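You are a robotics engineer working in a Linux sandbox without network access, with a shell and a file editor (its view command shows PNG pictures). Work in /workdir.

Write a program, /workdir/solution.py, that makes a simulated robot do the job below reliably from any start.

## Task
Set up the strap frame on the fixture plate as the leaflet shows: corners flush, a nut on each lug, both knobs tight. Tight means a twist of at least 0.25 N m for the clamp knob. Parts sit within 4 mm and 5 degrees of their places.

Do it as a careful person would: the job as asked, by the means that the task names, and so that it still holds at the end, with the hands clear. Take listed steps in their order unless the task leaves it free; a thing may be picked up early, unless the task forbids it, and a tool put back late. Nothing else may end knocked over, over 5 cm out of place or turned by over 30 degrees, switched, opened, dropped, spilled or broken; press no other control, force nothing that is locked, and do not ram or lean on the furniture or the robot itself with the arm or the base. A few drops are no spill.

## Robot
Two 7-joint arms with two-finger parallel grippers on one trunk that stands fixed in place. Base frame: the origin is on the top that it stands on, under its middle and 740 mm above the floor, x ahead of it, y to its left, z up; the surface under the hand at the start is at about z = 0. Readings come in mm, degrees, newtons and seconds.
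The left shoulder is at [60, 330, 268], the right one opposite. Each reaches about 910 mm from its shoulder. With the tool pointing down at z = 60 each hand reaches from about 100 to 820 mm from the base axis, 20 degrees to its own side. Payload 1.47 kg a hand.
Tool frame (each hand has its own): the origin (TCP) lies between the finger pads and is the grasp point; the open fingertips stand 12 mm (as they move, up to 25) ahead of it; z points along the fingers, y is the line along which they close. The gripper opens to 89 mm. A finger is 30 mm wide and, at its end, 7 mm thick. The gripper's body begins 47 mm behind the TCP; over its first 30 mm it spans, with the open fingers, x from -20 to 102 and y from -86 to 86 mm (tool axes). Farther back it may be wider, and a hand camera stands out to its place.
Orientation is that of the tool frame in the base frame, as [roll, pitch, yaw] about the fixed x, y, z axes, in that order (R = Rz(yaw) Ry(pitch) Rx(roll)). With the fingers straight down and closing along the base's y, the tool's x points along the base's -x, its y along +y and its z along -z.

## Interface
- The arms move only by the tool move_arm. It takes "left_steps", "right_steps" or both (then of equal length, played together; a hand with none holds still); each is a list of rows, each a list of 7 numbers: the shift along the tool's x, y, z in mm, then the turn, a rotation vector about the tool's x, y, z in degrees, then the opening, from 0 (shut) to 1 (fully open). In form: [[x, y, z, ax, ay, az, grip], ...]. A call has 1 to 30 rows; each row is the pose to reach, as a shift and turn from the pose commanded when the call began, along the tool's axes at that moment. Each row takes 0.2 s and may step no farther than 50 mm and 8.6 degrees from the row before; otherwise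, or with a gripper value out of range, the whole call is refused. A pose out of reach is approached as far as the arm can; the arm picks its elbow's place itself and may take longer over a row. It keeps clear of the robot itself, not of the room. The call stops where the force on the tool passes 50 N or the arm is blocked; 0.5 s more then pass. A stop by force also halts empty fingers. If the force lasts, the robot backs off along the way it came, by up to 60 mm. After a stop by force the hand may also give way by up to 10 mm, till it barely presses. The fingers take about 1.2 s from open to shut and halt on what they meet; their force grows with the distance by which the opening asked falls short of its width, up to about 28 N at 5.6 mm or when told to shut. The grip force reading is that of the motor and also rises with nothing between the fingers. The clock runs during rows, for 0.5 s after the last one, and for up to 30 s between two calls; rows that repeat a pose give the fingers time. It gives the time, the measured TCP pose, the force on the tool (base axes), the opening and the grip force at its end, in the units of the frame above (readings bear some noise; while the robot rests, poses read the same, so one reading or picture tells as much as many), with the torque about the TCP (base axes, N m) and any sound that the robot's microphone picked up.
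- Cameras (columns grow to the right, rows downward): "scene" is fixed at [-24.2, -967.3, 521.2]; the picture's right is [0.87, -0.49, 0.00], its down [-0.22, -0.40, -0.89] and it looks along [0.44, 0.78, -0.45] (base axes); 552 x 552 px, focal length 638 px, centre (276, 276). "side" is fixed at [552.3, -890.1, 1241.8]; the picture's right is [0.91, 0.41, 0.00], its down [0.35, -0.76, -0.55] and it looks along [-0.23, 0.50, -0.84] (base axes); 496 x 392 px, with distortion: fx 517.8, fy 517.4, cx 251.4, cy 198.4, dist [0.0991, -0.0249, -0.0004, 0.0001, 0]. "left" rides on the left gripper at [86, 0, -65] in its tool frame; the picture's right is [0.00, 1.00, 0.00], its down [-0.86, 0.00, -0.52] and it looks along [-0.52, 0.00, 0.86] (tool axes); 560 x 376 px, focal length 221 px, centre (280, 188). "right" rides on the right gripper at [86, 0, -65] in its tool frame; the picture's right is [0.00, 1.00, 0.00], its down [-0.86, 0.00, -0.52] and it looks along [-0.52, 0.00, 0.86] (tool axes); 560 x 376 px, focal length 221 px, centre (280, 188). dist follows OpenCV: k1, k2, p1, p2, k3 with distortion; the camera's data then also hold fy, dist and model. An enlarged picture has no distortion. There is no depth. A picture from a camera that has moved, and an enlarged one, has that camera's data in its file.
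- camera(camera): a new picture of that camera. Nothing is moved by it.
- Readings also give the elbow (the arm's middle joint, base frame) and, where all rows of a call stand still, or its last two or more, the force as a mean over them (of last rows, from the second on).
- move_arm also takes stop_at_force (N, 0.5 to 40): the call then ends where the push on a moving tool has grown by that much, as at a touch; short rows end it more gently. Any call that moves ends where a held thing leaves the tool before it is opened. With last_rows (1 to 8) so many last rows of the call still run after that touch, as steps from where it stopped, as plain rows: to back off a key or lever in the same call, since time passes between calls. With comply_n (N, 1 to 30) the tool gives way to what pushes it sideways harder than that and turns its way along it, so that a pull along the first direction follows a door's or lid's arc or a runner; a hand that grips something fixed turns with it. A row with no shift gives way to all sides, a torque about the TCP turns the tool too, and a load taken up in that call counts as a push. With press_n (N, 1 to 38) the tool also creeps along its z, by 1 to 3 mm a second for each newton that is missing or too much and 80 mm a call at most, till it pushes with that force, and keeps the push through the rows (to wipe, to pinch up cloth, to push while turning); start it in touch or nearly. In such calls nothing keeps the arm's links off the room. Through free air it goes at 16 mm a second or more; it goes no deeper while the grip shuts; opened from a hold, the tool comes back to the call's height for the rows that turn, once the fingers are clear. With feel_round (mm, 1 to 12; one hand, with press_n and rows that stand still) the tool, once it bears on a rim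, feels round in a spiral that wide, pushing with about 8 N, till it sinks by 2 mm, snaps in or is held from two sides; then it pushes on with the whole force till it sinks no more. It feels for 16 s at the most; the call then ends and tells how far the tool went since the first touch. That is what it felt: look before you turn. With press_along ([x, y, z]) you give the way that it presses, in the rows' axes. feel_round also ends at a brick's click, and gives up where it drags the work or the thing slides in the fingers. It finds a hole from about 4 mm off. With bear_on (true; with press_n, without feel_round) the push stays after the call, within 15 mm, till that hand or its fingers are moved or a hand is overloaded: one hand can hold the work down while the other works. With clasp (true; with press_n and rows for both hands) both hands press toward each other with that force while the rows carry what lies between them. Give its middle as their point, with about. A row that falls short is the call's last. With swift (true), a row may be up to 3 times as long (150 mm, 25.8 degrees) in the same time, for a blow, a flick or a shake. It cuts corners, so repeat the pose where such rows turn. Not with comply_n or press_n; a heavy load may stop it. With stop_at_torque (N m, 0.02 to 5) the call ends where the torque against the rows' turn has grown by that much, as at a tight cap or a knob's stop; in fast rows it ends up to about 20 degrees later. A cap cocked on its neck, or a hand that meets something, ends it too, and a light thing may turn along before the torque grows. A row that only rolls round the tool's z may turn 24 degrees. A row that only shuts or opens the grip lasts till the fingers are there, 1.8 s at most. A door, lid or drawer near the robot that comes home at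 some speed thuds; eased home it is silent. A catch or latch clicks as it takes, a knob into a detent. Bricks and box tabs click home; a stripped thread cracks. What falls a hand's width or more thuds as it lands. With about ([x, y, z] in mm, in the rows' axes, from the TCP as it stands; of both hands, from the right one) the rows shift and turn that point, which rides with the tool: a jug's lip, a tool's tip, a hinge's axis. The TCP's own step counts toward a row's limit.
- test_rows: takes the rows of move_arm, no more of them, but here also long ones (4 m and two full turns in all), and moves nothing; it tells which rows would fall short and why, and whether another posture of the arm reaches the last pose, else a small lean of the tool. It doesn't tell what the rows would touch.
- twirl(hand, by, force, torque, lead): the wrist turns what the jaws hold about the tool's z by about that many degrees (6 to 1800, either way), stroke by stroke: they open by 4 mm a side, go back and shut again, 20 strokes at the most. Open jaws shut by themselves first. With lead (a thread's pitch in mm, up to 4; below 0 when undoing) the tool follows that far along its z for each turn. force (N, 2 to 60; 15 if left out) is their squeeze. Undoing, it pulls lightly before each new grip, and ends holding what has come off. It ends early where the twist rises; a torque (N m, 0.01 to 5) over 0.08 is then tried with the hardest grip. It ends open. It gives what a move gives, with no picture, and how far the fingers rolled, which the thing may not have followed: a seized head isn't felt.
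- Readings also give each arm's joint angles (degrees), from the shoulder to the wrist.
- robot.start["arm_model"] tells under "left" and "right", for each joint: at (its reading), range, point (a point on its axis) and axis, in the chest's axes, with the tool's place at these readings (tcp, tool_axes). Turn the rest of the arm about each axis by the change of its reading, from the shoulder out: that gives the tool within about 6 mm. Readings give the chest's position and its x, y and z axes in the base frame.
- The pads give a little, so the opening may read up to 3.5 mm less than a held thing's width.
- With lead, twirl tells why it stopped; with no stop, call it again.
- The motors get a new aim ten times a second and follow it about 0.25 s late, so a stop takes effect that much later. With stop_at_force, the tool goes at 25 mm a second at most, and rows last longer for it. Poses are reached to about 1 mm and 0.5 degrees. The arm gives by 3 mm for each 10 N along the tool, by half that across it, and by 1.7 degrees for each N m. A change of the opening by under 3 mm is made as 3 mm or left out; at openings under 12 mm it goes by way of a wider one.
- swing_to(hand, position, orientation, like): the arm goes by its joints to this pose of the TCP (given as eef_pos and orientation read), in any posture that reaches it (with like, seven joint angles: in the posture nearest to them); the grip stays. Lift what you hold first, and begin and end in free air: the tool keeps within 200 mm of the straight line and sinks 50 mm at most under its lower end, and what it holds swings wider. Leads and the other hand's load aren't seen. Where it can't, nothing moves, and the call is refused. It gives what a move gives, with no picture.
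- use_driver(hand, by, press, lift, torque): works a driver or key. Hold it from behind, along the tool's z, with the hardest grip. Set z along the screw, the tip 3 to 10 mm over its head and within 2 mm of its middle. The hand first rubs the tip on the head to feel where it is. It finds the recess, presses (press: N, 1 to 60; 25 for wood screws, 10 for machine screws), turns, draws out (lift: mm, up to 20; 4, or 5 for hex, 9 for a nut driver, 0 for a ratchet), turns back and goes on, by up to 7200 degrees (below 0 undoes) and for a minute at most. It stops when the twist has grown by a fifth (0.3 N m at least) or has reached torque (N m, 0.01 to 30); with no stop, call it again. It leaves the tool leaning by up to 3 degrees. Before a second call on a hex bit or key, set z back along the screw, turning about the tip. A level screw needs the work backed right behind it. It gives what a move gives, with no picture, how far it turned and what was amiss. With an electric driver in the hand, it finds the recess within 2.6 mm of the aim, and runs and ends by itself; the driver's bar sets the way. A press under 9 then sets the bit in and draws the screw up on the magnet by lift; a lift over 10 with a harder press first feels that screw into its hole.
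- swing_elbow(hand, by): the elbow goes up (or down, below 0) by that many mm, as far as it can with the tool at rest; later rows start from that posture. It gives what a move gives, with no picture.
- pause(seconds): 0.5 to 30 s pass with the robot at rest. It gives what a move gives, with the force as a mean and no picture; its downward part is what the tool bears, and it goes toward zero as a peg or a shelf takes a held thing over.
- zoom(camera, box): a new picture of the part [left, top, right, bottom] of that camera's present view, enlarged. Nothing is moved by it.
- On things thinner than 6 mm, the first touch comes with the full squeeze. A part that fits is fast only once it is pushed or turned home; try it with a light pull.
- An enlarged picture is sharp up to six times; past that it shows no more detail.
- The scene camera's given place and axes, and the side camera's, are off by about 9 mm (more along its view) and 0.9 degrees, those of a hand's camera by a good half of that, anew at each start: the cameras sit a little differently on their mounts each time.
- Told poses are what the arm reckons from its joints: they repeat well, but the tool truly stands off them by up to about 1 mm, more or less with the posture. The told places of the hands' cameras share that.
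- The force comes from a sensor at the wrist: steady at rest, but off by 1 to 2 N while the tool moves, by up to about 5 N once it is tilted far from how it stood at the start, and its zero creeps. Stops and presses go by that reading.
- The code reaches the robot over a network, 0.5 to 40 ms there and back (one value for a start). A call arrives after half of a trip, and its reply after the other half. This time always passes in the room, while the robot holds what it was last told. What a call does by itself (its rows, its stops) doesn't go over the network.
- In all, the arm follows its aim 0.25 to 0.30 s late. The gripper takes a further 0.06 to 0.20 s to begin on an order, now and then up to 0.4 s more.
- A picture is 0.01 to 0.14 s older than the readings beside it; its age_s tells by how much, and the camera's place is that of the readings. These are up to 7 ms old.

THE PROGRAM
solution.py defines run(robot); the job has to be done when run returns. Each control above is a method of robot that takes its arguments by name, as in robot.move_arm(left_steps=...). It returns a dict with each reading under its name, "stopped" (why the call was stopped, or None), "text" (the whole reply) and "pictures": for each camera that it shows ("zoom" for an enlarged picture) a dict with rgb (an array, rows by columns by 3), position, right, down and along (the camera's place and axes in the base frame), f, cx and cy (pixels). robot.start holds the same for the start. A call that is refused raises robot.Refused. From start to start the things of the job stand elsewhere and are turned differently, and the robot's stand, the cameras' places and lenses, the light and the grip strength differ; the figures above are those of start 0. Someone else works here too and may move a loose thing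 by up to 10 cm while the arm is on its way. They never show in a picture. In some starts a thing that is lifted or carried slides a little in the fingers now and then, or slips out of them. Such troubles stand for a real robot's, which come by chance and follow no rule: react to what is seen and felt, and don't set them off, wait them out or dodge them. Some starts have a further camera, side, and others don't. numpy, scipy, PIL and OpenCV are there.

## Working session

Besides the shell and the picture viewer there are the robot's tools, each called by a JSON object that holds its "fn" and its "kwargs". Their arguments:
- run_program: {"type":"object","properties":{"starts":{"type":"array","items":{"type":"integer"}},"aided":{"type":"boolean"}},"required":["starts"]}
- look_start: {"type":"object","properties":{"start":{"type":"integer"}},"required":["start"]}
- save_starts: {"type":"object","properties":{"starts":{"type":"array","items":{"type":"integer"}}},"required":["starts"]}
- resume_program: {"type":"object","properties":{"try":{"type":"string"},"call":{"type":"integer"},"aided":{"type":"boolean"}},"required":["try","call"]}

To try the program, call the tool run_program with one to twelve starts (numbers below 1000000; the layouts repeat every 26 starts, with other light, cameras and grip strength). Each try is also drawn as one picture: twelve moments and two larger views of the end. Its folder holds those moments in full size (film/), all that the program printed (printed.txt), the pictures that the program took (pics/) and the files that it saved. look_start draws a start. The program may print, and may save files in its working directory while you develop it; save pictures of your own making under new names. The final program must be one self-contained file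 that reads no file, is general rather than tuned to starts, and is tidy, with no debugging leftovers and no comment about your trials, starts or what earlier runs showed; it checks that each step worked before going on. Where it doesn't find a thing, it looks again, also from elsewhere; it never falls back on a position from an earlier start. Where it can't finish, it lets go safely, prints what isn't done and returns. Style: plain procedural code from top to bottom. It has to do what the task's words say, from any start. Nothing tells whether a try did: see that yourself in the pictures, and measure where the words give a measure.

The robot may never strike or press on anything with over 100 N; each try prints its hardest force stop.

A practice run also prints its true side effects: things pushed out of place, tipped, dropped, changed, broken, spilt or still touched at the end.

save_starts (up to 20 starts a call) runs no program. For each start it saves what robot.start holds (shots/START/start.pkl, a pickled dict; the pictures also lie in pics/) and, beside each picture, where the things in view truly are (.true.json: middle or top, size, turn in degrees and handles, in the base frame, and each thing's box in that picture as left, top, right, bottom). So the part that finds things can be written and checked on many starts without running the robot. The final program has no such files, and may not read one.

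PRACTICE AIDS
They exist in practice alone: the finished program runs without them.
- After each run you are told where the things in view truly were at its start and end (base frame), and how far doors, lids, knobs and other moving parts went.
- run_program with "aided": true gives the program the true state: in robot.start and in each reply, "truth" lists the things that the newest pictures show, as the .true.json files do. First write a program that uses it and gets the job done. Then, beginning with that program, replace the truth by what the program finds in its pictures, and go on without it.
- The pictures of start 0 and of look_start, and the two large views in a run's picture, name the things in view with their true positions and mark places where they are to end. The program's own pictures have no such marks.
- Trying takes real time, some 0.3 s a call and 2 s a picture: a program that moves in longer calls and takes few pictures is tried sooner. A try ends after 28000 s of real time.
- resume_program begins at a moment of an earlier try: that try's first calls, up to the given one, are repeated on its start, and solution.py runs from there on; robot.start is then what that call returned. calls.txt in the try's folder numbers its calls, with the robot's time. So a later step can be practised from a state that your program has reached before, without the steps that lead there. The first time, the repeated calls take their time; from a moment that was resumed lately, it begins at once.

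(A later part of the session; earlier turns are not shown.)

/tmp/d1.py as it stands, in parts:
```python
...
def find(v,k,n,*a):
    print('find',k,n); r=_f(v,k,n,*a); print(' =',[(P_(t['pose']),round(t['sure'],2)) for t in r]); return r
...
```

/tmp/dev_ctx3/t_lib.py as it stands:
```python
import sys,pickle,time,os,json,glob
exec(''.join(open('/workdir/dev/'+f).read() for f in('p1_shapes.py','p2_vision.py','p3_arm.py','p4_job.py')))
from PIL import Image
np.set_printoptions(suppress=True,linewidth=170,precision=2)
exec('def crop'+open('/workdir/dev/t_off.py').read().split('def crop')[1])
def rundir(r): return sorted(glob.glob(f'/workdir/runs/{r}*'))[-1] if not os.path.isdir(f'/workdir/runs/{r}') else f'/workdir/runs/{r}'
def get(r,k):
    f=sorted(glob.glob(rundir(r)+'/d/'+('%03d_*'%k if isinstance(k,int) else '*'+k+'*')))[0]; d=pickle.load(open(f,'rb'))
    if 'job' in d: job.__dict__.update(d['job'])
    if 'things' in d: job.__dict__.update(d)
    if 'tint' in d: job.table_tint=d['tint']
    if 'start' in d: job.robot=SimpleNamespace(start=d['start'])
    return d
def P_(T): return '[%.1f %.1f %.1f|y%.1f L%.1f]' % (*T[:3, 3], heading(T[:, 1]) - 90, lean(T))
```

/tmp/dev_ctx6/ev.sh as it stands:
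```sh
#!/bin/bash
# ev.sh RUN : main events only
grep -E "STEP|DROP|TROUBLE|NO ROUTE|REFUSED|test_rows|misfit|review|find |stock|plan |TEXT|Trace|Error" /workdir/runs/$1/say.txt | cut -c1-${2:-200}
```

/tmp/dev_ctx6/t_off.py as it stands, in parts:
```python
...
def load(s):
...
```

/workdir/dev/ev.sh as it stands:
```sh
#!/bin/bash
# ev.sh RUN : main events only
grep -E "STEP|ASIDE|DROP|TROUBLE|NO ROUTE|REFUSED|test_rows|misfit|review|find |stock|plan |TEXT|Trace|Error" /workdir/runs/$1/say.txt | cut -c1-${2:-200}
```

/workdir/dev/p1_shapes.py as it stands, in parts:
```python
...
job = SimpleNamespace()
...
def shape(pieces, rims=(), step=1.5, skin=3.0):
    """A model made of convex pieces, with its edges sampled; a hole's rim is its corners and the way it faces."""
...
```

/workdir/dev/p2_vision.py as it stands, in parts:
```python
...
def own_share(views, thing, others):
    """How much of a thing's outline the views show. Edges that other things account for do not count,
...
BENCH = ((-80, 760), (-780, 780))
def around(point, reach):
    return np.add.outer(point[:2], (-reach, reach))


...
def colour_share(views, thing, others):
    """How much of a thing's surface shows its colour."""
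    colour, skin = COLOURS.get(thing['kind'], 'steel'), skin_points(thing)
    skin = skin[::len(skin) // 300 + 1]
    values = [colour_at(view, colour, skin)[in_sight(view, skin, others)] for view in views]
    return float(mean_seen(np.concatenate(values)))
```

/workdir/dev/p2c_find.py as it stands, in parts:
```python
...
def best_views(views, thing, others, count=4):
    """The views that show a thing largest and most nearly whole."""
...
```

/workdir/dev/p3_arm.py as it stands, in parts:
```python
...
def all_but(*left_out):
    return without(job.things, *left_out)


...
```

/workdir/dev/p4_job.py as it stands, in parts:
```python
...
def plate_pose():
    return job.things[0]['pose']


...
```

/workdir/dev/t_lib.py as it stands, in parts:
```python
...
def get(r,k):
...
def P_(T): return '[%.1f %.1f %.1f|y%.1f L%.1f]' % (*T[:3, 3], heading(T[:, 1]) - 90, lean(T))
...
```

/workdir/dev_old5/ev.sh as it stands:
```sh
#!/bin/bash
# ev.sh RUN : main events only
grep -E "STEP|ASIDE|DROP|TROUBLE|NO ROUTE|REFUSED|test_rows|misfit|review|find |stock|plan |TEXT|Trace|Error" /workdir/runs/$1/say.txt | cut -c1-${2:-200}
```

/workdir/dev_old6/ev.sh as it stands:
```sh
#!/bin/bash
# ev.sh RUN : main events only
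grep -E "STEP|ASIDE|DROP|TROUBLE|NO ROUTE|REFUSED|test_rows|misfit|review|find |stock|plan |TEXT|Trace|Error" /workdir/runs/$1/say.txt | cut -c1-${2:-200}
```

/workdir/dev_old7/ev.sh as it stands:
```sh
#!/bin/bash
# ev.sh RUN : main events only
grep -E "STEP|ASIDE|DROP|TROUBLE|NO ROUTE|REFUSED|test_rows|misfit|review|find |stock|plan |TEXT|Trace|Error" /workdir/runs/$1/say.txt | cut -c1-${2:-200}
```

```bash
cd /workdir; dev/ev.sh 045_start25 260 | head -50
```

```text
 107   960 stock 3 rack 0.88 [290.3 -419.3 0.0|y0.3 L0.0]; rail 0.54 [410.7 -431.2 0.0|y0.2 L0.0]; bar 0.77 [462.8 111.7 0.0|y-15.6 L0.0]; bar 0.55 [498.4 -97.1 0.0|y-48.0 L0.0]; knob 0.77 [650.1 -389.1 0.0|y21.9 L0.0]; knob 0.66 [487.1 -201.2 0.0|y21.5 L0.0];
 107   960 STEP 11 lug [ -25. -125.] 4
 136  1003 find 5 4v r75 NEW lug 0.71 [427.2 -420.3 12.3|y-174.3 L22.4];
 136  1016 plan lug [427.2 -420.3 12.3|y-174.3 L22.4] 13s right cost 7.5 w58 pick [435.4 -408.4 35.7|y-263.3 L22.4] -> [305.0 -245.4 19.2|y0.0 L0.0] tool [305.1 -257.4 44.0|y-90.0 L0.0] open 65/72 hover 0.0 
 167  1065 misfit lug 0.89 [-0.8 -0.4 -1.7] 0.1
 167  1065 STEP 12 nut [ 25. 125.] 16
 167  1066 plan nut [497.0 -635.6 0.0|y-263.3 L0.0] 1s right cost 2.0 w17 pick [497.6 -640.5 27.4|y-263.3 L0.0] -> [354.9 4.6 25.2|y-120.0 L0.0] tool [357.4 9.0 52.6|y-120.0 L0.0] open 31/24 hover 0.0 
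 197  1104 misfit nut 0.48 [-0.5  0.4  0.1] 0.4
 197  1104 STEP 13 nut [ -25. -125.] 29
 226  1122 find 30 4v r51 NEW nut 0.83 [531.7 -433.3 2.1|y-158.0 L2.8];
 226  1125 plan nut [531.7 -433.3 2.1|y-158.0 L2.8] 3s right cost 3.0 w17 pick [537.4 -432.2 29.3|y-158.0 L2.8] -> [305.0 -245.4 25.2|y-240.0 L0.0] tool [307.5 -249.7 52.6|y-240.0 L0.0] open 31/24 hover 0.0 
 237  1140 TROUBLE the nut has slipped out of the fingers
 267  1166 find 34 4v r181 NEW nut 0.87 [535.0 -434.4 0.0|y23.6 L0.0];
 296  1201    review nut 0.75 [0.3 0.3 0.9] 2.0
 296  1202 find 35 4v r240 NEW
 296  1202 STEP 13 nut [ -25. -125.] 36
 296  1203 plan nut [535.0 -434.4 0.0|y23.6 L0.0] 1s right cost 2.7 w17 pick [539.6 -432.4 27.4|y-156.4 L0.0] -> [305.0 -245.4 25.2|y-240.0 L0.0] tool [307.5 -249.7 52.6|y-240.0 L0.0] open 31/24 hover 0.0 
 326  1251 misfit nut 0.73 [0.7 0.3 0.8] 0.5
 355  1278    review nut 0.74 [0.2 0.2 0.5] 2.6
 355  1280 find 49 4v r240 NEW
 355  1280 STEP 14 bar [ 0. 50.] 50
 355  1281 plan bar [498.6 -99.2 0.0|y-48.0 L0.0] 0s right cost 0.9 w22 pick [498.6 -99.2 26.1|y-228.0 L0.0] -> [330.0 -70.4 44.2|y-180.0 L0.0] tool [330.0 -70.4 70.3|y-180.0 L0.0] open 36/36 hover 0.0 
 380  1315 misfit bar 0.88 [ 0.   0.5 -0.9] 0.1
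 380  1315 STEP 15 bar [  0. -50.] 61
 380  1315 plan bar [462.0 113.8 0.0|y-15.9 L0.0] 0s left cost 1.3 w22 pick [462.0 113.8 26.1|y-195.9 L0.0] -> [330.0 -170.4 44.2|y-180.0 L0.0] tool [330.0 -170.4 70.3|y-180.0 L0.0] open 36/36 hover 0.0 
 416  1364 misfit bar 0.94 [-0.4 -0.8 -0.6] 0.0
 416  1364 STEP 16 washer [ 0. 50.] 72
 416  1364 plan washer [408.8 -472.7 15.0|y0.9 L0.0] 0s right cost 1.2 w28 pick [408.8 -472.7 38.1|y-269.1 L0.0] -> [330.0 -70.4 54.2|y-135.0 L0.0] tool [330.0 -70.4 77.4|y-135.0 L0.0] open 42/42 hover 2.5 
 447  1483    TEXT ["right joints allow a turn about the tool's z of: [180.0, -170.0]", 'the right tool went since the first touch: [0.1, -1.0, 0.1]'] [-0.04, -0.11, -0.04] [23.8, -3.0, 19.8, 148.5, 3.1, 33.8, -2.9]
 451  1488 misfit washer 0.80 [ 0.5 -0.1  0.7] 0.0
 451  1488 STEP 17 washer [  0. -50.] 83
 451  1488 plan washer [408.9 -523.0 15.0|y2.9 L0.0] 0s right cost 1.3 w28 pick [408.9 -523.0 38.1|y-267.1 L0.0] -> [330.0 -170.4 54.2|y-150.0 L0.0] tool [330.0 -170.4 77.4|y-150.0 L0.0] open 42/42 hover 2.5 
 479  1523 misfit washer 0.79 [0.6 0.2 0.6] 0.0
 508  1555 find 94 4v r240 NEW
 508  1555 STEP 18 knob [ 0. 50.] 95
 508  1555 plan knob [648.4 -391.5 0.0|y20.5 L0.0] 0s None 96
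 508  1555 ASIDE knob [648.4 -391.5 0.0|y20.5 L0.0]
 508  1558 plan knob [648.4 -391.5 0.0|y20.5 L0.0] 3s right cost 3.5 w39 pick [648.5 -393.1 35.4|y-264.5 L6.0] -> [510.0 -380.0 0.0|y-180.0 L0.0] tool [511.6 -380.0 35.4|y-180.0 L6.0] open 53/53 hover 0.0 
 530  1596 STEP 18 knob [ 0. 50.] 102
 530  1596 plan knob [487.5 -204.4 0.0|y21.8 L0.0] 0s right cost 0.3 w39 pick [487.5 -204.4 35.4|y-158.2 L0.0] -> [330.0 -70.4 59.2|y-135.0 L0.0] tool [330.0 -70.4 94.6|y-135.0 L0.0] open 53/53 hover 0.0 
 552  1637    TEXT ['fingers rolled: 160.0', 'strokes: 2', 'stopped: the grip shut on nothing'] [0.07, -0.03, -0.02] [24.8, -6.9, 19.1, 147.1, 4.4, 39.6, -25.0]
 556  1640 misfit knob 0.30 [ 0.7  0.  -0.1] 0.0
 556  1640 TROUBLE the knob is not clearly seen in its place
 585  1695 find 115 4v r193 NEW knob 0.76 [337.9 -160.1 39.1|y-92.0 L90.0];
 614  1754 find 116 4v r240 NEW
 614  1754 STEP 18 knob [ 0. 50.] 117
 643  1798 find 118 4v r63 NEW knob 0.69 [337.3 -159.9 40.4|y-93.6 L90.0];
 643  1798 plan knob [337.3 -159.9 40.4|y-93.6 L90.0] 0s None 119
 643  1798 ASIDE knob [337.3 -159.9 40.4|y-93.6 L90.0]
 643  1802 plan knob [337.3 -159.9 40.4|y-93.6 L90.0] 3s None 120
```

```bash
cd /workdir; awk '$1>=136 && $1<=152' runs/045_start25/say.txt | cut -c1-220; echo ...; awk '$1>=530 && $1<=556' runs/045_start25/say.txt | cut -c1-240; dev/ev.sh 045_start25 260 | tail -n +51; grep -m1 "stock" runs/045_start25/say.txt
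```

```text
 136  1003 find 5 4v r75 NEW lug 0.71 [427.2 -420.3 12.3|y-174.3 L22.4];
 136  1016 plan lug [427.2 -420.3 12.3|y-174.3 L22.4] 13s right cost 7.5 w58 pick [435.4 -408.4 35.7|y-263.3 L22.4] -> [305.0 -245.4 19.2|y0.0 L0.0] tool [305.1 -257.4 44.0|y-90.0 L0.0] open 65/72 hover 0.0 
 137  1031       swing r [ 503.8 -403.6  141.4] F [ 0.3 -0.9 -0.2] w 0.0 22.7 t1321   
 138  1032          err [-0.5 -0.2 -0. ] 0.2
 140  1033       move_ r [ 503.8 -403.7  141.4] F [ 0.3 -0.8 -0.2] w 64.8 0.0 t1324   
 140  1033          err [-0.6 -0.2 -0.1] 0.2
 141  1033    fit 6 sight lug share 0.89 d [-0.8  0.1  0. ] [-0.  -0.   0.1]
 141  1033    fit 7 sight lug share 0.88 d [ 0. -0. -0.] [-0. -0.  0.]
 142  1036       move_ r [ 444.2 -407.2   59. ] F [ 0.5 -0.8  0.1] w 64.8 0.0 t1330 {'stop_at_force': 8}  
 142  1036          err [0.2 0.  0.1] 0.2
 143  1037    fit 8 sight lug share 0.75 d [ 0.5  0.9 -0. ] [-0.  0. -0.]
 144  1037       move_ r [ 444.1 -407.2   59.1] F [ 0.4 -0.8 -0.1] w 64.8 0.2 t1331   
 144  1037          err [-0.4 -0.1  0.4] 0.2
 145  1039       move_ r [ 435.4 -408.    35.6] F [ 0.4 -0.7  0. ] w 64.8 0.0 t1334 {'stop_at_force': 4}  
 145  1039          err [0.3 0.3 0.1] 0.3
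 146  1040       move_ r [ 435.4 -408.    35.6] F [ 0.3 -0.6  0. ] w 58.1 27.8 t1335   
 146  1040          err [0.3 0.3 0.1] 0.3
 147  1041       move_ r [ 453.4 -405.5   81.7] F [ 0.3 -0.8 -1.2] w 58.1 27.8 t1336   
 147  1041          err [-0.5  0.5 -0.1] 0.2
 147  1041    low path 32 z 95..104
 148  1042       move_ r [ 453.9 -405.9  104.3] F [ 0.5 -1.  -1.3] w 58.1 27.2 t1337   
 148  1042          err [ 0.   0.1 -0.2] 0.2
 150  1047       move_ r [ 354.  -359.4   98.3] F [-0.1 -0.8 -0.9] w 58.1 27.9 t1342   
 150  1047          err [-0.5  0.1  0.2] 0.1
 152  1050       move_ r [ 304.5 -257.8  100.6] F [ 0.2 -0.9 -1. ] w 58.1 27.3 t1344   
 152  1050          err [-0.3  0.  -0.7] 0.3
...
 530  1596       move_ r [ 520.9 -378.   150.1] F [-0.1 -0.5 -0.4] w 53.3 0.0 t1822   
 530  1596          err [0.2 0.2 0.1] 0.2
 530  1596 STEP 18 knob [ 0. 50.] 102
 530  1596 plan knob [487.5 -204.4 0.0|y21.8 L0.0] 0s right cost 0.3 w39 pick [487.5 -204.4 35.4|y-158.2 L0.0] -> [330.0 -70.4 59.2|y-135.0 L0.0] tool [330.0 -70.4 94.6|y-135.0 L0.0] open 53/53 hover 0.0 
 531  1597       swing r [ 487.1 -203.6  149.8] F [-0.1 -0.5 -0.2] w 53.3 0.0 t1823   
 532  1598          err [-0.   0.2 -0.1] 0.2
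 534  1598       move_ r [ 487.5 -204.2  149.8] F [-0.1 -0.4 -0.2] w 53.3 0.0 t1825   
 534  1598          err [-0.   0.2 -0.2] 0.2
 535  1599    fit 103 sight knob share 0.63 d [-1.5 -0.6  0. ] [0.  0.  2.8]
 535  1599    fit 104 sight knob share 0.63 d [0. 0. 0.] [0.  0.  0.1]
 536  1603       move_ r [ 486.6 -205.1   60.6] F [ 0.  -0.3 -0.1] w 53.3 0.2 t1831 {'stop_at_force': 8}  
 536  1603          err [ 0.6 -0.1  0.2] 0.2
 537  1604    fit 105 sight knob share 0.49 d [-0.4 -0.8  0. ] [ 0.   0.  -1.9]
 538  1604       move_ r [ 485.7 -205.2   60.4] F [-0.2 -0.3 -0.1] w 53.3 0.1 t1832   
 538  1604          err [-0.5  0.4 -0. ] 0.2
 539  1606       move_ r [ 486.2 -205.8   35.3] F [-0.3 -0.4  0.2] w 53.3 0.0 t1835 {'stop_at_force': 4}  
 539  1606          err [-0.  -0.2 -0.1] 0.2
 540  1608       move_ r [ 486.2 -205.7   35.4] F [-0.1 -0.1  0.5] w 38.9 27.8 t1836   
 540  1608          err [-0.  -0.1 -0. ] 0.2
 541  1609       move_ r [ 486.1 -205.4   85.6] F [ 0.  -0.5 -0.5] w 38.9 28.0 t1838   
 541  1609          err [-0.1  0.2  0.2] 0.2
 541  1609    low path 10 z 103..128
 542  1609       move_ r [ 486.2 -205.8  102.5] F [ 0.1 -0.3 -0.4] w 38.9 27.6 t1838   
 542  1609          err [-0.  -0.2 -0.1] 0.2
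 544  1612       move_ r [328.3 -70.6 127.1] F [-0.2 -0.6 -0.6] w 38.5 28.0 t1841   
 544  1612          err [-0.9 -0.  -0.6] 0.2
 546  1612    fit 106 plate_seen plate share 0.93 d [ 0.2 -0.6 -0.6] [ 0.3  0.  -0. ]
 547  1613    fit 107 check_hold knob share 0.61 d [-1.5  0.9 -1.1] [-0.1  0.1  0.2]
 547  1613    fit 108 check_hold knob share 0.63 d [ 0.6  0.  -0.4] [-0.   0.9  0.1]
 548  1614       move_ r [329.8 -69.9 126.6] F [-0.2 -0.4 -0.5] w 38.5 28.0 t1842   
 548  1614          err [-0.2  0.   0.3] 0.2
 549  1615    fit 109 check_hold knob share 0.63 d [ 1.   0.2 -0.1] [-0.  -0.   0.2]
 549  1615    fit 110 check_hold knob share 0.62 d [-0.1 -0.   0. ] [-0.   0.9  0.1]
 550  1617       move_ r [329.4 -70.7 108.2] F [-0.2 -0.6 -0.3] w 38.5 27.8 t1844 {'stop_at_force': 6}  
 550  1617          err [ 0.2 -0.2 -0. ] 0.3
 551  1618       move_ r [330.3 -70.8 102.5] F [ 2.5  0.9 -3.3] w 38.5 28.1 t1846 {'stop_at_force': 6} stopped in row 4 (right hand): the force on the tool changed by as much as was asked; the commanded pose now lies on the row's line, as f
 552  1637       twirl r [328.  -72.  103.2] F [-0.1 -0.5 -0.1] w 0.0 18.0 t1868 {'by': 1800, 'force': 25, 'torque': 0.4, 'lead': 1.5} the grip shut on nothing 
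 552  1637    TEXT ['fingers rolled: 160.0', 'strokes: 2', 'stopped: the grip shut on nothing'] [0.07, -0.03, -0.02] [24.8, -6.9, 19.1, 147.1, 4.4, 39.6, -25.0]
 553  1638       move_ r [328.  -72.  103.1] F [-0.2 -0.5 -0.1] w 53.3 0.1 t1870   
 553  1638          err [ 0.   0.  -0.1] 0.0
 554  1639       move_ r [328.3 -71.9 150.1] F [ 0.  -0.5 -0.1] w 53.3 0.1 t1871   
 554  1639          err [-0.3  0.5  0.1] 0.0
 555  1639    fit 111 plate_seen plate share 0.90 d [ 0.5 -0.8 -0.7] [ 0.3  0.  -0.1]
 556  1640    fit 112 <genexpr> knob share 0.29 d [-0.2  0.  -0.9] [-0.  -0.   2.2]
 556  1640    fit 113 <genexpr> knob share 0.30 d [ 0.7  0.  -0.1] [-0.  0. -9.]
 556  1640    fit 114 <genexpr> knob share 0.29 d [-0.   0.   3.7] [-0.  -0.   2.6]
 556  1640 misfit knob 0.30 [ 0.7  0.  -0.1] 0.0
 556  1640 TROUBLE the knob is not clearly seen in its place
 643  1884 plan knob [337.3 -159.9 40.4|y-93.6 L90.0] 82s right cost 6.7 w39 pick [333.4 -137.5 60.0|y-93.6 L16.1] -> [259.4 105.3 8.2|y-120.0 L55.0] tool [262.6 110.9 37.5|y-120.0 L29.0] open 46/53 hover 0.0 
 665  1938 STEP 18 knob [ 0. 50.] 126
 665  1938 plan knob [510.6 -379.7 0.0|y-258.6 L0.0] 0s right cost 0.3 w39 pick [510.6 -379.7 35.4|y-183.6 L0.0] -> [330.0 -70.4 59.2|y-135.0 L0.0] tool [330.0 -70.4 94.6|y-135.0 L0.0] open 53/53 hover 0.0 
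 687  2031    TEXT ['fingers rolled: 1060.0', 'strokes: 7'] [0.06, -0.07, -0.02] [12.6, -6.1, 31.4, 146.8, 5.4, 38.7, 155.1]
 688  2096    TEXT ['fingers rolled: 900.0', 'strokes: 6'] [0.09, -0.04, -0.01] [13.9, -5.4, 30.1, 147.0, 4.7, 37.9, 156.0]
 689  2130    TEXT ['fingers rolled: 40.0', 'strokes: 2', 'stopped: the twist at the wrist rose to the torque asked for'] [0.07, -0.04, -0.01] [24.9, -4.9, 19.3, 146.9, 1.9, 38.0, -38.9]
 693  2133 misfit knob 0.76 [0.5 0.4 0.8] 0.0
 693  2133 STEP 19 knob [  0. -50.] 139
 722  2193 find 140 4v r63 NEW knob 0.47 [258.0 106.3 10.8|y-154.4 L49.8];
 722  2193 plan knob [258.0 106.3 10.8|y-154.4 L49.8] 0s left cost 5.6 w39 pick [270.5 130.3 33.6|y62.6 L49.8] -> [330.0 -170.4 59.2|y-240.0 L0.0] tool [330.0 -170.4 94.6|y-240.0 L0.0] open 53/53 hover 0.0 
 755  2328    TEXT ['fingers rolled: 1050.0', 'strokes: 7'] [0.05, 0.08, 0.01] [-84.1, -34.3, 139.5, 100.7, 26.0, 55.6, -161.3]
 756  2397    TEXT ['fingers rolled: 910.0', 'strokes: 6'] [0.08, 0.09, 0.02] [-82.3, -35.3, 137.3, 101.0, 28.0, 55.5, -171.6]
 757  2433    TEXT ['fingers rolled: 40.0', 'strokes: 2', 'stopped: the twist at the wrist rose to the torque asked for'] [0.07, 0.1, 0.02] [-65.1, -55.9, 108.0, 98.0, 56.2, 71.3, 0.3]
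 761  2436 misfit knob 0.72 [ 0.5 -0.2  0.6] 0.0
 797  2477    review nut 0.75 [0.3 0.2 0.9] 2.6
 797  2481 find 153 4v r240 NEW
 107   960 stock 3 rack 0.88 [290.3 -419.3 0.0|y0.3 L0.0]; rail 0.54 [410.7 -431.2 0.0|y0.2 L0.0]; bar 0.77 [462.8 111.7 0.0|y-15.6 L0.0]; bar 0.55 [498.4 -97.1 0.0|y-48.0 L0.0]; knob 0.77 [650.1 -389.1 0.0|y21.9 L0.0]; knob 0.66 [487.1 -201.2 0.0|y21.5 L0.0]; long tube 0.64 [279.1 -120.3 19.2|y-89.0 L0.0]; long tube 0.58 [379.6 -119.7 19.2|y-269.0 L0.0]; stop pin 0.75 [405.0 -193.4 7.2|y4.3 L0.0]; stop pin 0.68 [254.8 -194.6 7.2|y3.6 L0.0]; stop pin 0.67 [405.1 -43.0 7.2|y3.5 L0.0]; stop pin 0.63 [255.3 -45.4 7.2|y-2.7 L0.0]; locating pin 0.77 [305.1 -244.5 5.2|y-0.7 L0.0]; locating pin 0.36 [354.3 6.5 5.2|y1.5 L0.0]; lug 0.78 [354.4 6.0 19.2|y0.4 L0.0]; lug 0.69 [427.7 -418.9 12.3|y-174.0 L22.4]; short tube 0.65 [330.9 -210.3 18.4|y-0.3 L6.2]; short tube 0.57 [331.0 -28.2 19.8|y-179.3 L4.4]; washer 0.89 [410.7 -470.6 15.0|y-0.1 L0.0]; washer 0.83 [411.0 -521.0 15.0|y0.4 L0.0]; nut 0.66 [497.0 -635.6 0.0|y-263.3 L0.0]; nut 0.63 [532.4 -430.9 2.1|y-156.7 L2.8]; 478
```

```bash
cd /workdir; grep -h -B1 -E "^ *[0-9]+ +[0-9]+ +twirl" runs/0[23]*/say.txt runs/04*/say.txt | grep "move_" | awk '{ $1=""; $2=""; print }' | cut -c1-100 | tail -70; grep -l "shut on nothing" runs/*/say.txt
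```

```text
  move_ l [331.2 -69.9 101.7] F [ 1.3 1. -1. ] w 38.9 27.3 t1318 {'stop_at_force': 6} stopped in row
  move_ r [331.5 230.9 101.4] F [ 0. -0.5 1.5] w 37.5 27.2 t1161 {'stop_at_force': 6} stopped in row
  move_ r [331.7 130.9 102. ] F [-0.2 -0.6 1.4] w 37.3 27.5 t1346 {'stop_at_force': 6} stopped in ro
  move_ l [330.7 180.5 101.6] F [-0.6 0.4 1.3] w 37.2 25.4 t1016 {'stop_at_force': 6} stopped in row
  move_ l [330.8 80.5 101.9] F [-0.2 0. 0.9] w 37.6 26.1 t1232 {'stop_at_force': 6} stopped in row 5
  move_ l [331.7 229.8 101.6] F [0.3 0.1 0.3] w 38.8 26.1 t1375 {'stop_at_force': 6} stopped in row 
  move_ l [331.1 129.9 107.8] F [0.7 0.1 0.4] w 37.2 26.2 t1548 {'stop_at_force': 6} stopped in row 
  move_ r [329.7 229.6 101.6] F [0.2 1.3 0.8] w 37.3 27.6 t3431 {'stop_at_force': 6} stopped in row 
  move_ l [331. 130.3 101.6] F [0.3 0.7 0.8] w 38.1 28.3 t3958 {'stop_at_force': 6} stopped in row 5
  move_ r [331.6 -70. 102.5] F [0.3 0.2 1. ] w 37.4 27.7 t2530 {'stop_at_force': 6} stopped in row 4
  move_ r [ 331. -170.4 102.1] F [0.9 0.6 0.9] w 37.7 27.8 t2722 {'stop_at_force': 6} stopped in row
  move_ r [331.8 230.5 101.6] F [0.6 0.3 0.9] w 37.2 26.5 t1236 {'stop_at_force': 6} stopped in row 
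  move_ r [331.2 129.9 101.7] F [ 0.4 -0.2 1. ] w 37.5 28.4 t1430 {'stop_at_force': 6} stopped in ro
  move_ r [330.6 29.3 103.1] F [0.9 0. 0. ] w 37.2 26.9 t1486 {'stop_at_force': 6} stopped in row 5 
  move_ l [330.9 -69.9 101.6] F [-0.5 -0.2 0.4] w 38.9 27.8 t1696 {'stop_at_force': 6} stopped in ro
  move_ r [331.8 231.1 101.9] F [1.1 2. 1.3] w 37.1 28.1 t1719 {'stop_at_force': 6} stopped in row 4
  move_ r [331.8 131.5 101.5] F [1. 1.5 1.6] w 37.4 28.0 t1920 {'stop_at_force': 6} stopped in row 5
  move_ r [331.8 -69.2 102.4] F [ 0.5 -0.2 0.6] w 38.9 27.4 t1176 {'stop_at_force': 6} stopped in ro
  move_ r [ 329.8 -170.4 102.5] F [0.5 0.3 0.6] w 37.4 27.0 t1368 {'stop_at_force': 6} stopped in ro
  move_ r [280.7 80.4 101.8] F [ 0.1 -0.1 -0.5] w 38.9 27.5 t1092 {'stop_at_force': 6} stopped in ro
  move_ l [281.2 -19.9 101.7] F [ 0.1 -0.1 0.1] w 37.3 27.4 t1298 {'stop_at_force': 6} stopped in ro
  move_ r [330.3 -70.5 102.3] F [0.2 0.7 0.1] w 37.2 27.9 t1104 {'stop_at_force': 6} stopped in row 
  move_ r [ 330.1 -170.6 102.1] F [0.4 1.1 0.3] w 37.6 28.4 t1294 {'stop_at_force': 6} stopped in ro
  move_ l [331.1 230.1 101.7] F [ 1.1 -0.3 0.1] w 38.8 27.0 t1875 {'stop_at_force': 6} stopped in ro
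  move_ l [331.3 130.2 101.8] F [0.9 0. 0. ] w 37.2 26.7 t2058 {'stop_at_force': 6} stopped in row 5
  move_ r [331.5 30.1 101.6] F [-0.2 -1.3 0.5] w 37.2 26.7 t1143 {'stop_at_force': 6} stopped in row
  move_ r [330. -71.1 101.6] F [-0.9 -1.5 0.7] w 37.6 27.7 t1331 {'stop_at_force': 6} stopped in row
  move_ l [331.2 180.4 101.7] F [ 0.4 -0.2 0.8] w 37.7 26.0 t1336 {'stop_at_force': 6} stopped in ro
  move_ l [331.4 79.9 102.2] F [0.8 0.7 1.1] w 37.7 25.3 t1553 {'stop_at_force': 6} stopped in row 5
  move_ l [330.3 230.4 102.1] F [ 0.1 -0.5 0.3] w 38.9 27.2 t1178 {'stop_at_force': 6} stopped in ro
  move_ l [330.9 130.2 102.4] F [-0.4 -0.6 0.7] w 37.6 26.6 t1353 {'stop_at_force': 6} stopped in ro
  move_ l [331.3 130. 102. ] F [0.7 0. 1. ] w 38.8 28.2 t1176 {'stop_at_force': 6} stopped in row 4 
  move_ r [332.1 30.1 102.3] F [-0.2 -0.1 0.3] w 37.2 26.5 t1376 {'stop_at_force': 6} stopped in row
  move_ l [331.2 130.6 102.3] F [-0.6 0. 0.5] w 37.2 27.8 t1083 {'stop_at_force': 6} stopped in row 
  move_ r [330.7 28.8 101.7] F [-0.1 -0.4 0.8] w 37.6 28.1 t1392 {'stop_at_force': 6} stopped in row
  move_ r [331. -70.5 101.6] F [-0.6 -0.3 1.1] w 37.6 24.2 t1377 {'stop_at_force': 6} stopped in row
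  move_ r [ 331.2 -170.1 101.9] F [-0.8 0.5 0.9] w 37.6 23.4 t1564 {'stop_at_force': 6} stopped in r
  move_ l [330.6 230.2 101.5] F [ 0.5 -0.1 0.4] w 38.9 27.3 t1232 {'stop_at_force': 6} stopped in ro
  move_ l [331.2 129.8 101.6] F [0. 0. 0.1] w 38.9 27.8 t1404 {'stop_at_force': 6} stopped in row 5 
  move_ r [331.4 30.7 101.2] F [ 1.1 -1.6 0.6] w 37.5 27.8 t2070 {'stop_at_force': 6} stopped in row
  move_ r [329.9 -71.2 106. ] F [ 1.4 -1.2 0.4] w 37.3 28.1 t2260 {'stop_at_force': 6} stopped in ro
  move_ r [332. -69.1 101.6] F [-0.4 -0.2 0.8] w 38.8 28.0 t1455 {'stop_at_force': 6} stopped in row
  move_ r [ 331.6 -169.9 101.8] F [-0.2 0.2 0.9] w 37.2 27.5 t1644 {'stop_at_force': 6} stopped in r
  move_ r [281.6 80.1 102. ] F [ 0.2 -0.1 -0.2] w 38.8 24.4 t1343 {'stop_at_force': 6} stopped in ro
  move_ l [281.3 -19.8 101.9] F [0.6 0.9 0.5] w 37.6 24.8 t1544 {'stop_at_force': 6} stopped in row 
  move_ r [329.8 -71.3 101.8] F [ 0.4 -0.7 1. ] w 37.2 27.8 t1022 {'stop_at_force': 6} stopped in ro
  move_ r [ 330. -170.6 101.5] F [ 0.5 -0.2 1.2] w 37.7 27.8 t1276 {'stop_at_force': 6} stopped in r
  move_ r [332. -69. 101.7] F [ 0.3 -0.7 0.3] w 37.2 27.3 t1444 {'stop_at_force': 6} stopped in row 
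  move_ r [ 331.4 -169.8 101.7] F [ 0.2 -1.1 0.6] w 37.5 27.1 t1632 {'stop_at_force': 6} stopped in 
  move_ r [331.3 231. 101.7] F [-0.5 -0.5 0.2] w 37.7 27.4 t1027 {'stop_at_force': 6} stopped in row
  move_ r [331.3 130.6 101.8] F [ 0.1 -0.4 0.8] w 37.4 28.2 t1217 {'stop_at_force': 6} stopped in ro
  move_ l [330.1 230.5 101.2] F [0.8 1.4 1.6] w 38.8 27.3 t1277 {'stop_at_force': 6} stopped in row 
  move_ l [330. 130.6 100.4] F [0. 1.7 1.7] w 37.2 27.9 t1450 {'stop_at_force': 6} stopped in row 5 
  move_ r [330.7 29.5 110.1] F [-0.6 -0.1 0.5] w 37.2 25.6 t1352 {'stop_at_force': 6} stopped in row
  move_ l [331.3 -70.4 101.5] F [1. 0.2 0.3] w 38.9 24.9 t1555 {'stop_at_force': 6} stopped in row 5
  move_ r [331.6 31.1 101.8] F [0.7 0.2 1.5] w 37.1 27.6 t1162 {'stop_at_force': 6} stopped in row 4
  move_ r [330.6 -70.4 101.7] F [-0.2 -0.5 1.1] w 37.1 27.8 t1348 {'stop_at_force': 6} stopped in ro
  move_ r [330.9 229.9 102. ] F [ 0.1 0.2 -1. ] w 37.1 28.3 t1196 {'stop_at_force': 6} stopped in ro
  move_ r [330.4 129.1 101.6] F [-0.1 -0.1 -1.2] w 37.6 27.7 t1385 {'stop_at_force': 6} stopped in r
  move_ l [330.5 130.3 102. ] F [-0.8 -0.3 0.4] w 37.6 25.8 t1376 {'stop_at_force': 6} stopped in ro
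  move_ l [331.1 29.9 101.4] F [-1.3 -0.5 -0.1] w 38.8 25.7 t1558 {'stop_at_force': 6} stopped in ro
  move_ r [330.8 29.6 101.7] F [-0.5 1. 1.3] w 37.2 27.4 t1008 {'stop_at_force': 6} stopped in row 4
  move_ r [329.9 -71. 101.5] F [-0.1 0.8 1.1] w 37.2 28.1 t1193 {'stop_at_force': 6} stopped in row 
  move_ r [331.5 30.2 101.5] F [0.7 0.6 0.3] w 37.2 26.9 t1019 {'stop_at_force': 6} stopped in row 4
  move_ r [332.5 -69. 101.9] F [ 0.5 -0.2 -0.2] w 37.2 25.8 t1214 {'stop_at_force': 6} stopped in ro
  move_ l [330.3 30.3 101.2] F [ 0.5 -1.6 -0.5] w 38.8 28.4 t1171 {'stop_at_force': 6} stopped in ro
  move_ r [330.3 -70.8 101.8] F [-0.7 0.8 1.5] w 38.8 27.6 t1368 {'stop_at_force': 6} stopped in row
  move_ r [330.3 -70.8 102.5] F [ 2.5 0.9 -3.3] w 38.5 28.1 t1846 {'stop_at_force': 6} stopped in ro
  move_ r [329.8 -70.9 101.4] F [-0.6 -0.8 0.4] w 37.7 28.0 t2066 {'stop_at_force': 6} stopped in ro
  move_ l [ 331.3 -172.3 103.7] F [ 0.3 -0.2 0. ] w 37.7 28.1 t2324 {'stop_at_force': 6} stopped in 
runs/045_start25/say.txt
```

```bash
cd /workdir; cat > /tmp/g1.py <<'E'
exec(open('/workdir/dev/t_lib.py').read())
d=get('045_start25','stock'); views=d['views']
nuts=[t for t in job.things if t['kind']=='nut']
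others=[t for t in all_but(*nuts) if t['kind']!='clutter']
t0=time.time()
found=find(views,'nut',4,others,(BENCH[0],around(plate_pose()[:3,3],750)[1]))
for t in found:
    v=best_views(views,t,others)
    print(P_(t['pose']),'%.2f own %.2f col %.2f nviews %d'%(t['sure'],own_share(v,t,others),colour_share(v,t,others),len(v)))
print(time.time()-t0)
b=job.bare
im=np.uint8(b*255)[::-1,::-1]
Image.fromarray(im).resize((im.shape[1]*3,im.shape[0]*3),0).save('/tmp/bare25.png')
E
OMP_NUM_THREADS=1 python /tmp/g1.py
```

```text
[497.0 -635.6 0.0|y-262.8 L0.0] 0.66 own 0.74 col 0.35 nviews 2
[532.4 -430.9 2.1|y-216.9 L2.8] 0.63 own 0.86 col 0.40 nviews 3
15.495925426483154
```

View /tmp/bare25.png

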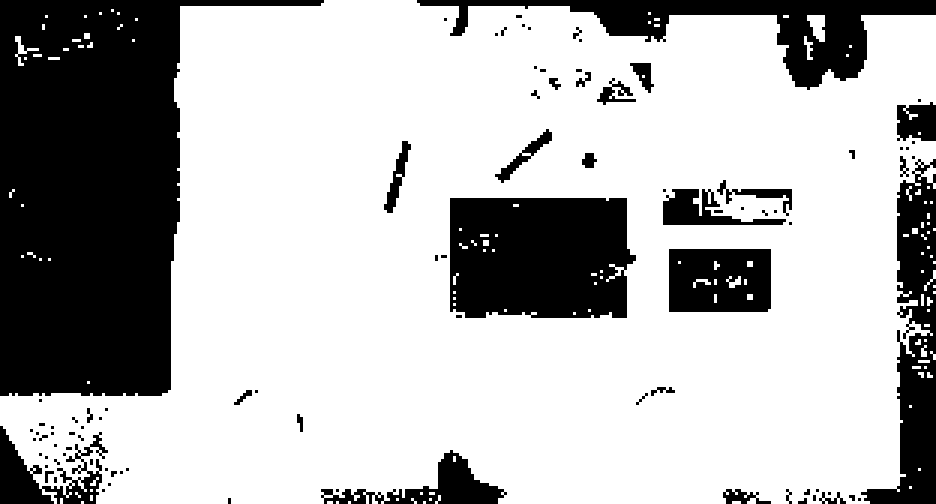

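```bash
cd /workdir; cat > /tmp/g2.py <<'E'
exec(open('/workdir/dev/t_lib.py').read())
import re
seen={}
for f in sorted(glob.glob('/workdir/runs/0*/d/*stock*.pkl'),reverse=True):
    n=int(re.search(r'start(\d+)',f).group(1))%26
    if n in seen or not f.split('/')[-1].startswith('003'): continue
    try: d=pickle.load(open(f,'rb'))['job']
    except Exception as e: continue
    b=d.get('bare')
    if b is None or not hasattr(b,'shape') or b.shape!=(168,312): continue
    seen[n]=b,d['things'][0]['pose'][:2,3],f
from PIL import ImageDraw
m=Image.new('L',(312*4+12,(168+4)*((len(seen)+3)//4)),128)
for i,n in enumerate(sorted(seen)):
    b,p,f=seen[n]
    im=Image.fromarray(np.uint8(b*255)[::-1,::-1]); dr=ImageDraw.Draw(im)
    for s in (-600,600):
        u=(780-(p[1]+s))/5; dr.line([(u,0),(u,168)],fill=128)
    dr.text((150,150),str(n),fill=100)
    m.paste(im,(i%4*315,i//4*172))
m.save('/tmp/bares.png'); print(sorted(seen))
E
OMP_NUM_THREADS=1 timeout 550 python /tmp/g2.py
```

```text
[0, 1, 2, 3, 4, 5, 6, 7, 8, 9, 10, 11, 12, 13, 15, 22, 25]
```

View /tmp/bares.png

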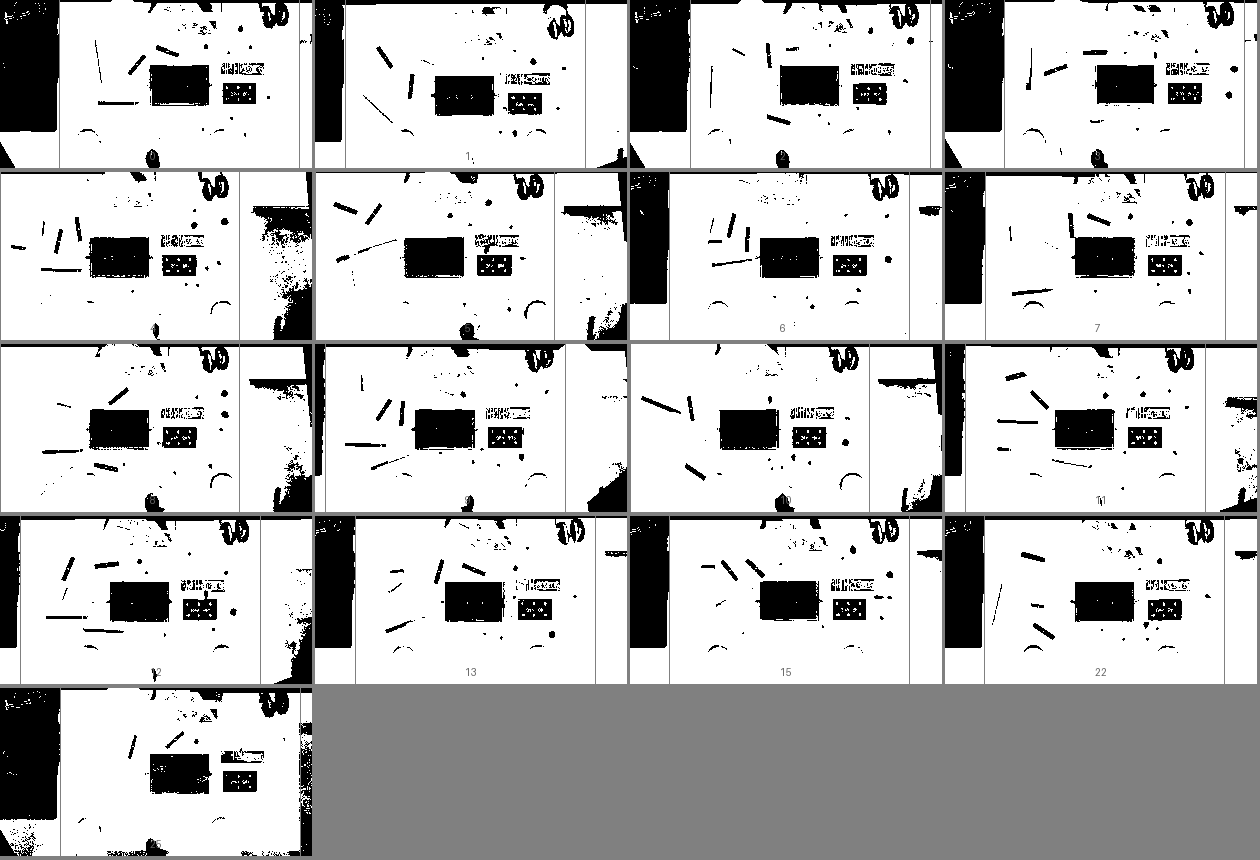

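```bash
cd /workdir/runs/043_start25; python - <<'E'
import glob,os,json,numpy as np
np.set_printoptions(suppress=True,precision=1)
pics=sorted(int(os.path.basename(f).split('_')[0]) for f in glob.glob('pics/*_zoom.png'))
calls=[l.split() for l in open('calls.txt') if l.strip()]
z=[int(c[0]) for c in calls if c[3]=='zoom']
m=dict(zip(pics,z))
def tcp(f):
    d=json.load(open(f)); r,dn,al=(np.array(d[k]) for k in('right','down','along'))
    x=-0.856*dn-0.517*al; zz=-0.517*dn+0.856*al
    return np.array(d['position'])-86*x+65*zz, zz, r
for k in (911,1013,1114,1214,1421,1524,1625,1725,1929):
    a=m[k]; t=[float(c[1]) for c in calls[a-1:a+6]]
    print(k,a,np.diff(t),*tcp('pics/%03d_zoom.json'%k), (tcp('pics/%03d_zoom.json'%k)[1]*100).round(), 'lean %.1f'%np.degrees(np.arccos(-tcp('pics/%03d_zoom.json'%k)[1][2])))
E
cd ../045_start25; ls pics | grep zoom.json | awk -F_ '$1>1000 && $1<1075' | tr '\n' ' '
```

```text
911 857 [1.1 2.6 1.9 0.9 0.6 1.1] [ 408.7 -420.4   60.3] [ 0. -0. -1.] [-1.  -0.1 -0. ] [   1.   -0. -100.] lean 0.5
1013 957 [1.  2.8 2.1 2.6 1.6 1.8] [ 445.9 -415.6   60.5] [-0.4  0.  -0.9] [-0.9 -0.1  0.4] [-39.   1. -92.] lean 22.7
1114 1056 [1.1 2.8 2.2 2.5 1.6 1.7] [ 446.8 -433.    60.2] [-0.4  0.  -0.9] [-0.9 -0.1  0.4] [-38.   2. -92.] lean 22.7
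1214 1155 [1.1 2.6 1.7 2.4 1.5 1.8] [ 446.3 -410.2   60.8] [-0.4  0.  -0.9] [-0.9 -0.   0.4] [-38.   4. -92.] lean 22.7
1421 1359 [1.1 2.7 2.  1.1 0.9 0. ] [ 449.3 -421.    54.5] [-0.1 -0.  -1. ] [-0. -1.  0.] [  -7.   -0. -100.] lean 4.2
1524 1461 [1.1 2.7 2.4 2.2 1.5 2.2] [ 456.4 -422.9   55.7] [-0.2 -0.  -1. ] [ 1.   0.  -0.2] [-16.  -0. -99.] lean 9.1
1625 1560 [1.1 2.6 2.  2.1 1.8 1.7] [ 460.6 -418.9   56.1] [-0.2 -0.  -1. ] [-1.  -0.1  0.2] [-16.  -1. -99.] lean 9.4
1725 1659 [1.1 2.6 2.4 1.9 1.8 1.7] [ 457.5 -406.5   55.5] [-0.2 -0.  -1. ] [ 1.   0.  -0.2] [-16.  -1. -99.] lean 9.3
1929 1861 [1.1 2.5 1.9 1.2 0.8 0. ] [ 450.4 -420.    54.5] [-0.1 -0.  -1. ] [ 0. -1.  0.] [  -6.   -0. -100.] lean 3.6
1003_zoom.json 1004_zoom.json 1005_zoom.json 1006_zoom.json 1007_zoom.json 1010_zoom.json 1011_zoom.json 1012_zoom.json 1013_zoom.json 1014_zoom.json 1019_zoom.json 1022_zoom.json 1025_zoom.json 1028_zoom.json 1032_zoom.json 1033_zoom.json 1034_zoom.json 1035_zoom.json 1036_zoom.json 1039_zoom.json 1040_zoom.json 1041_zoom.json 1042_zoom.json 1043_zoom.json 1046_zoom.json 1047_zoom.json 1048_zoom.json 1049_zoom.json 1050_zoom.json 1053_zoom.json 1054_zoom.json 1055_zoom.json 1056_zoom.json 1057_zoom.json 1063_zoom.json 1065_zoom.json 
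```

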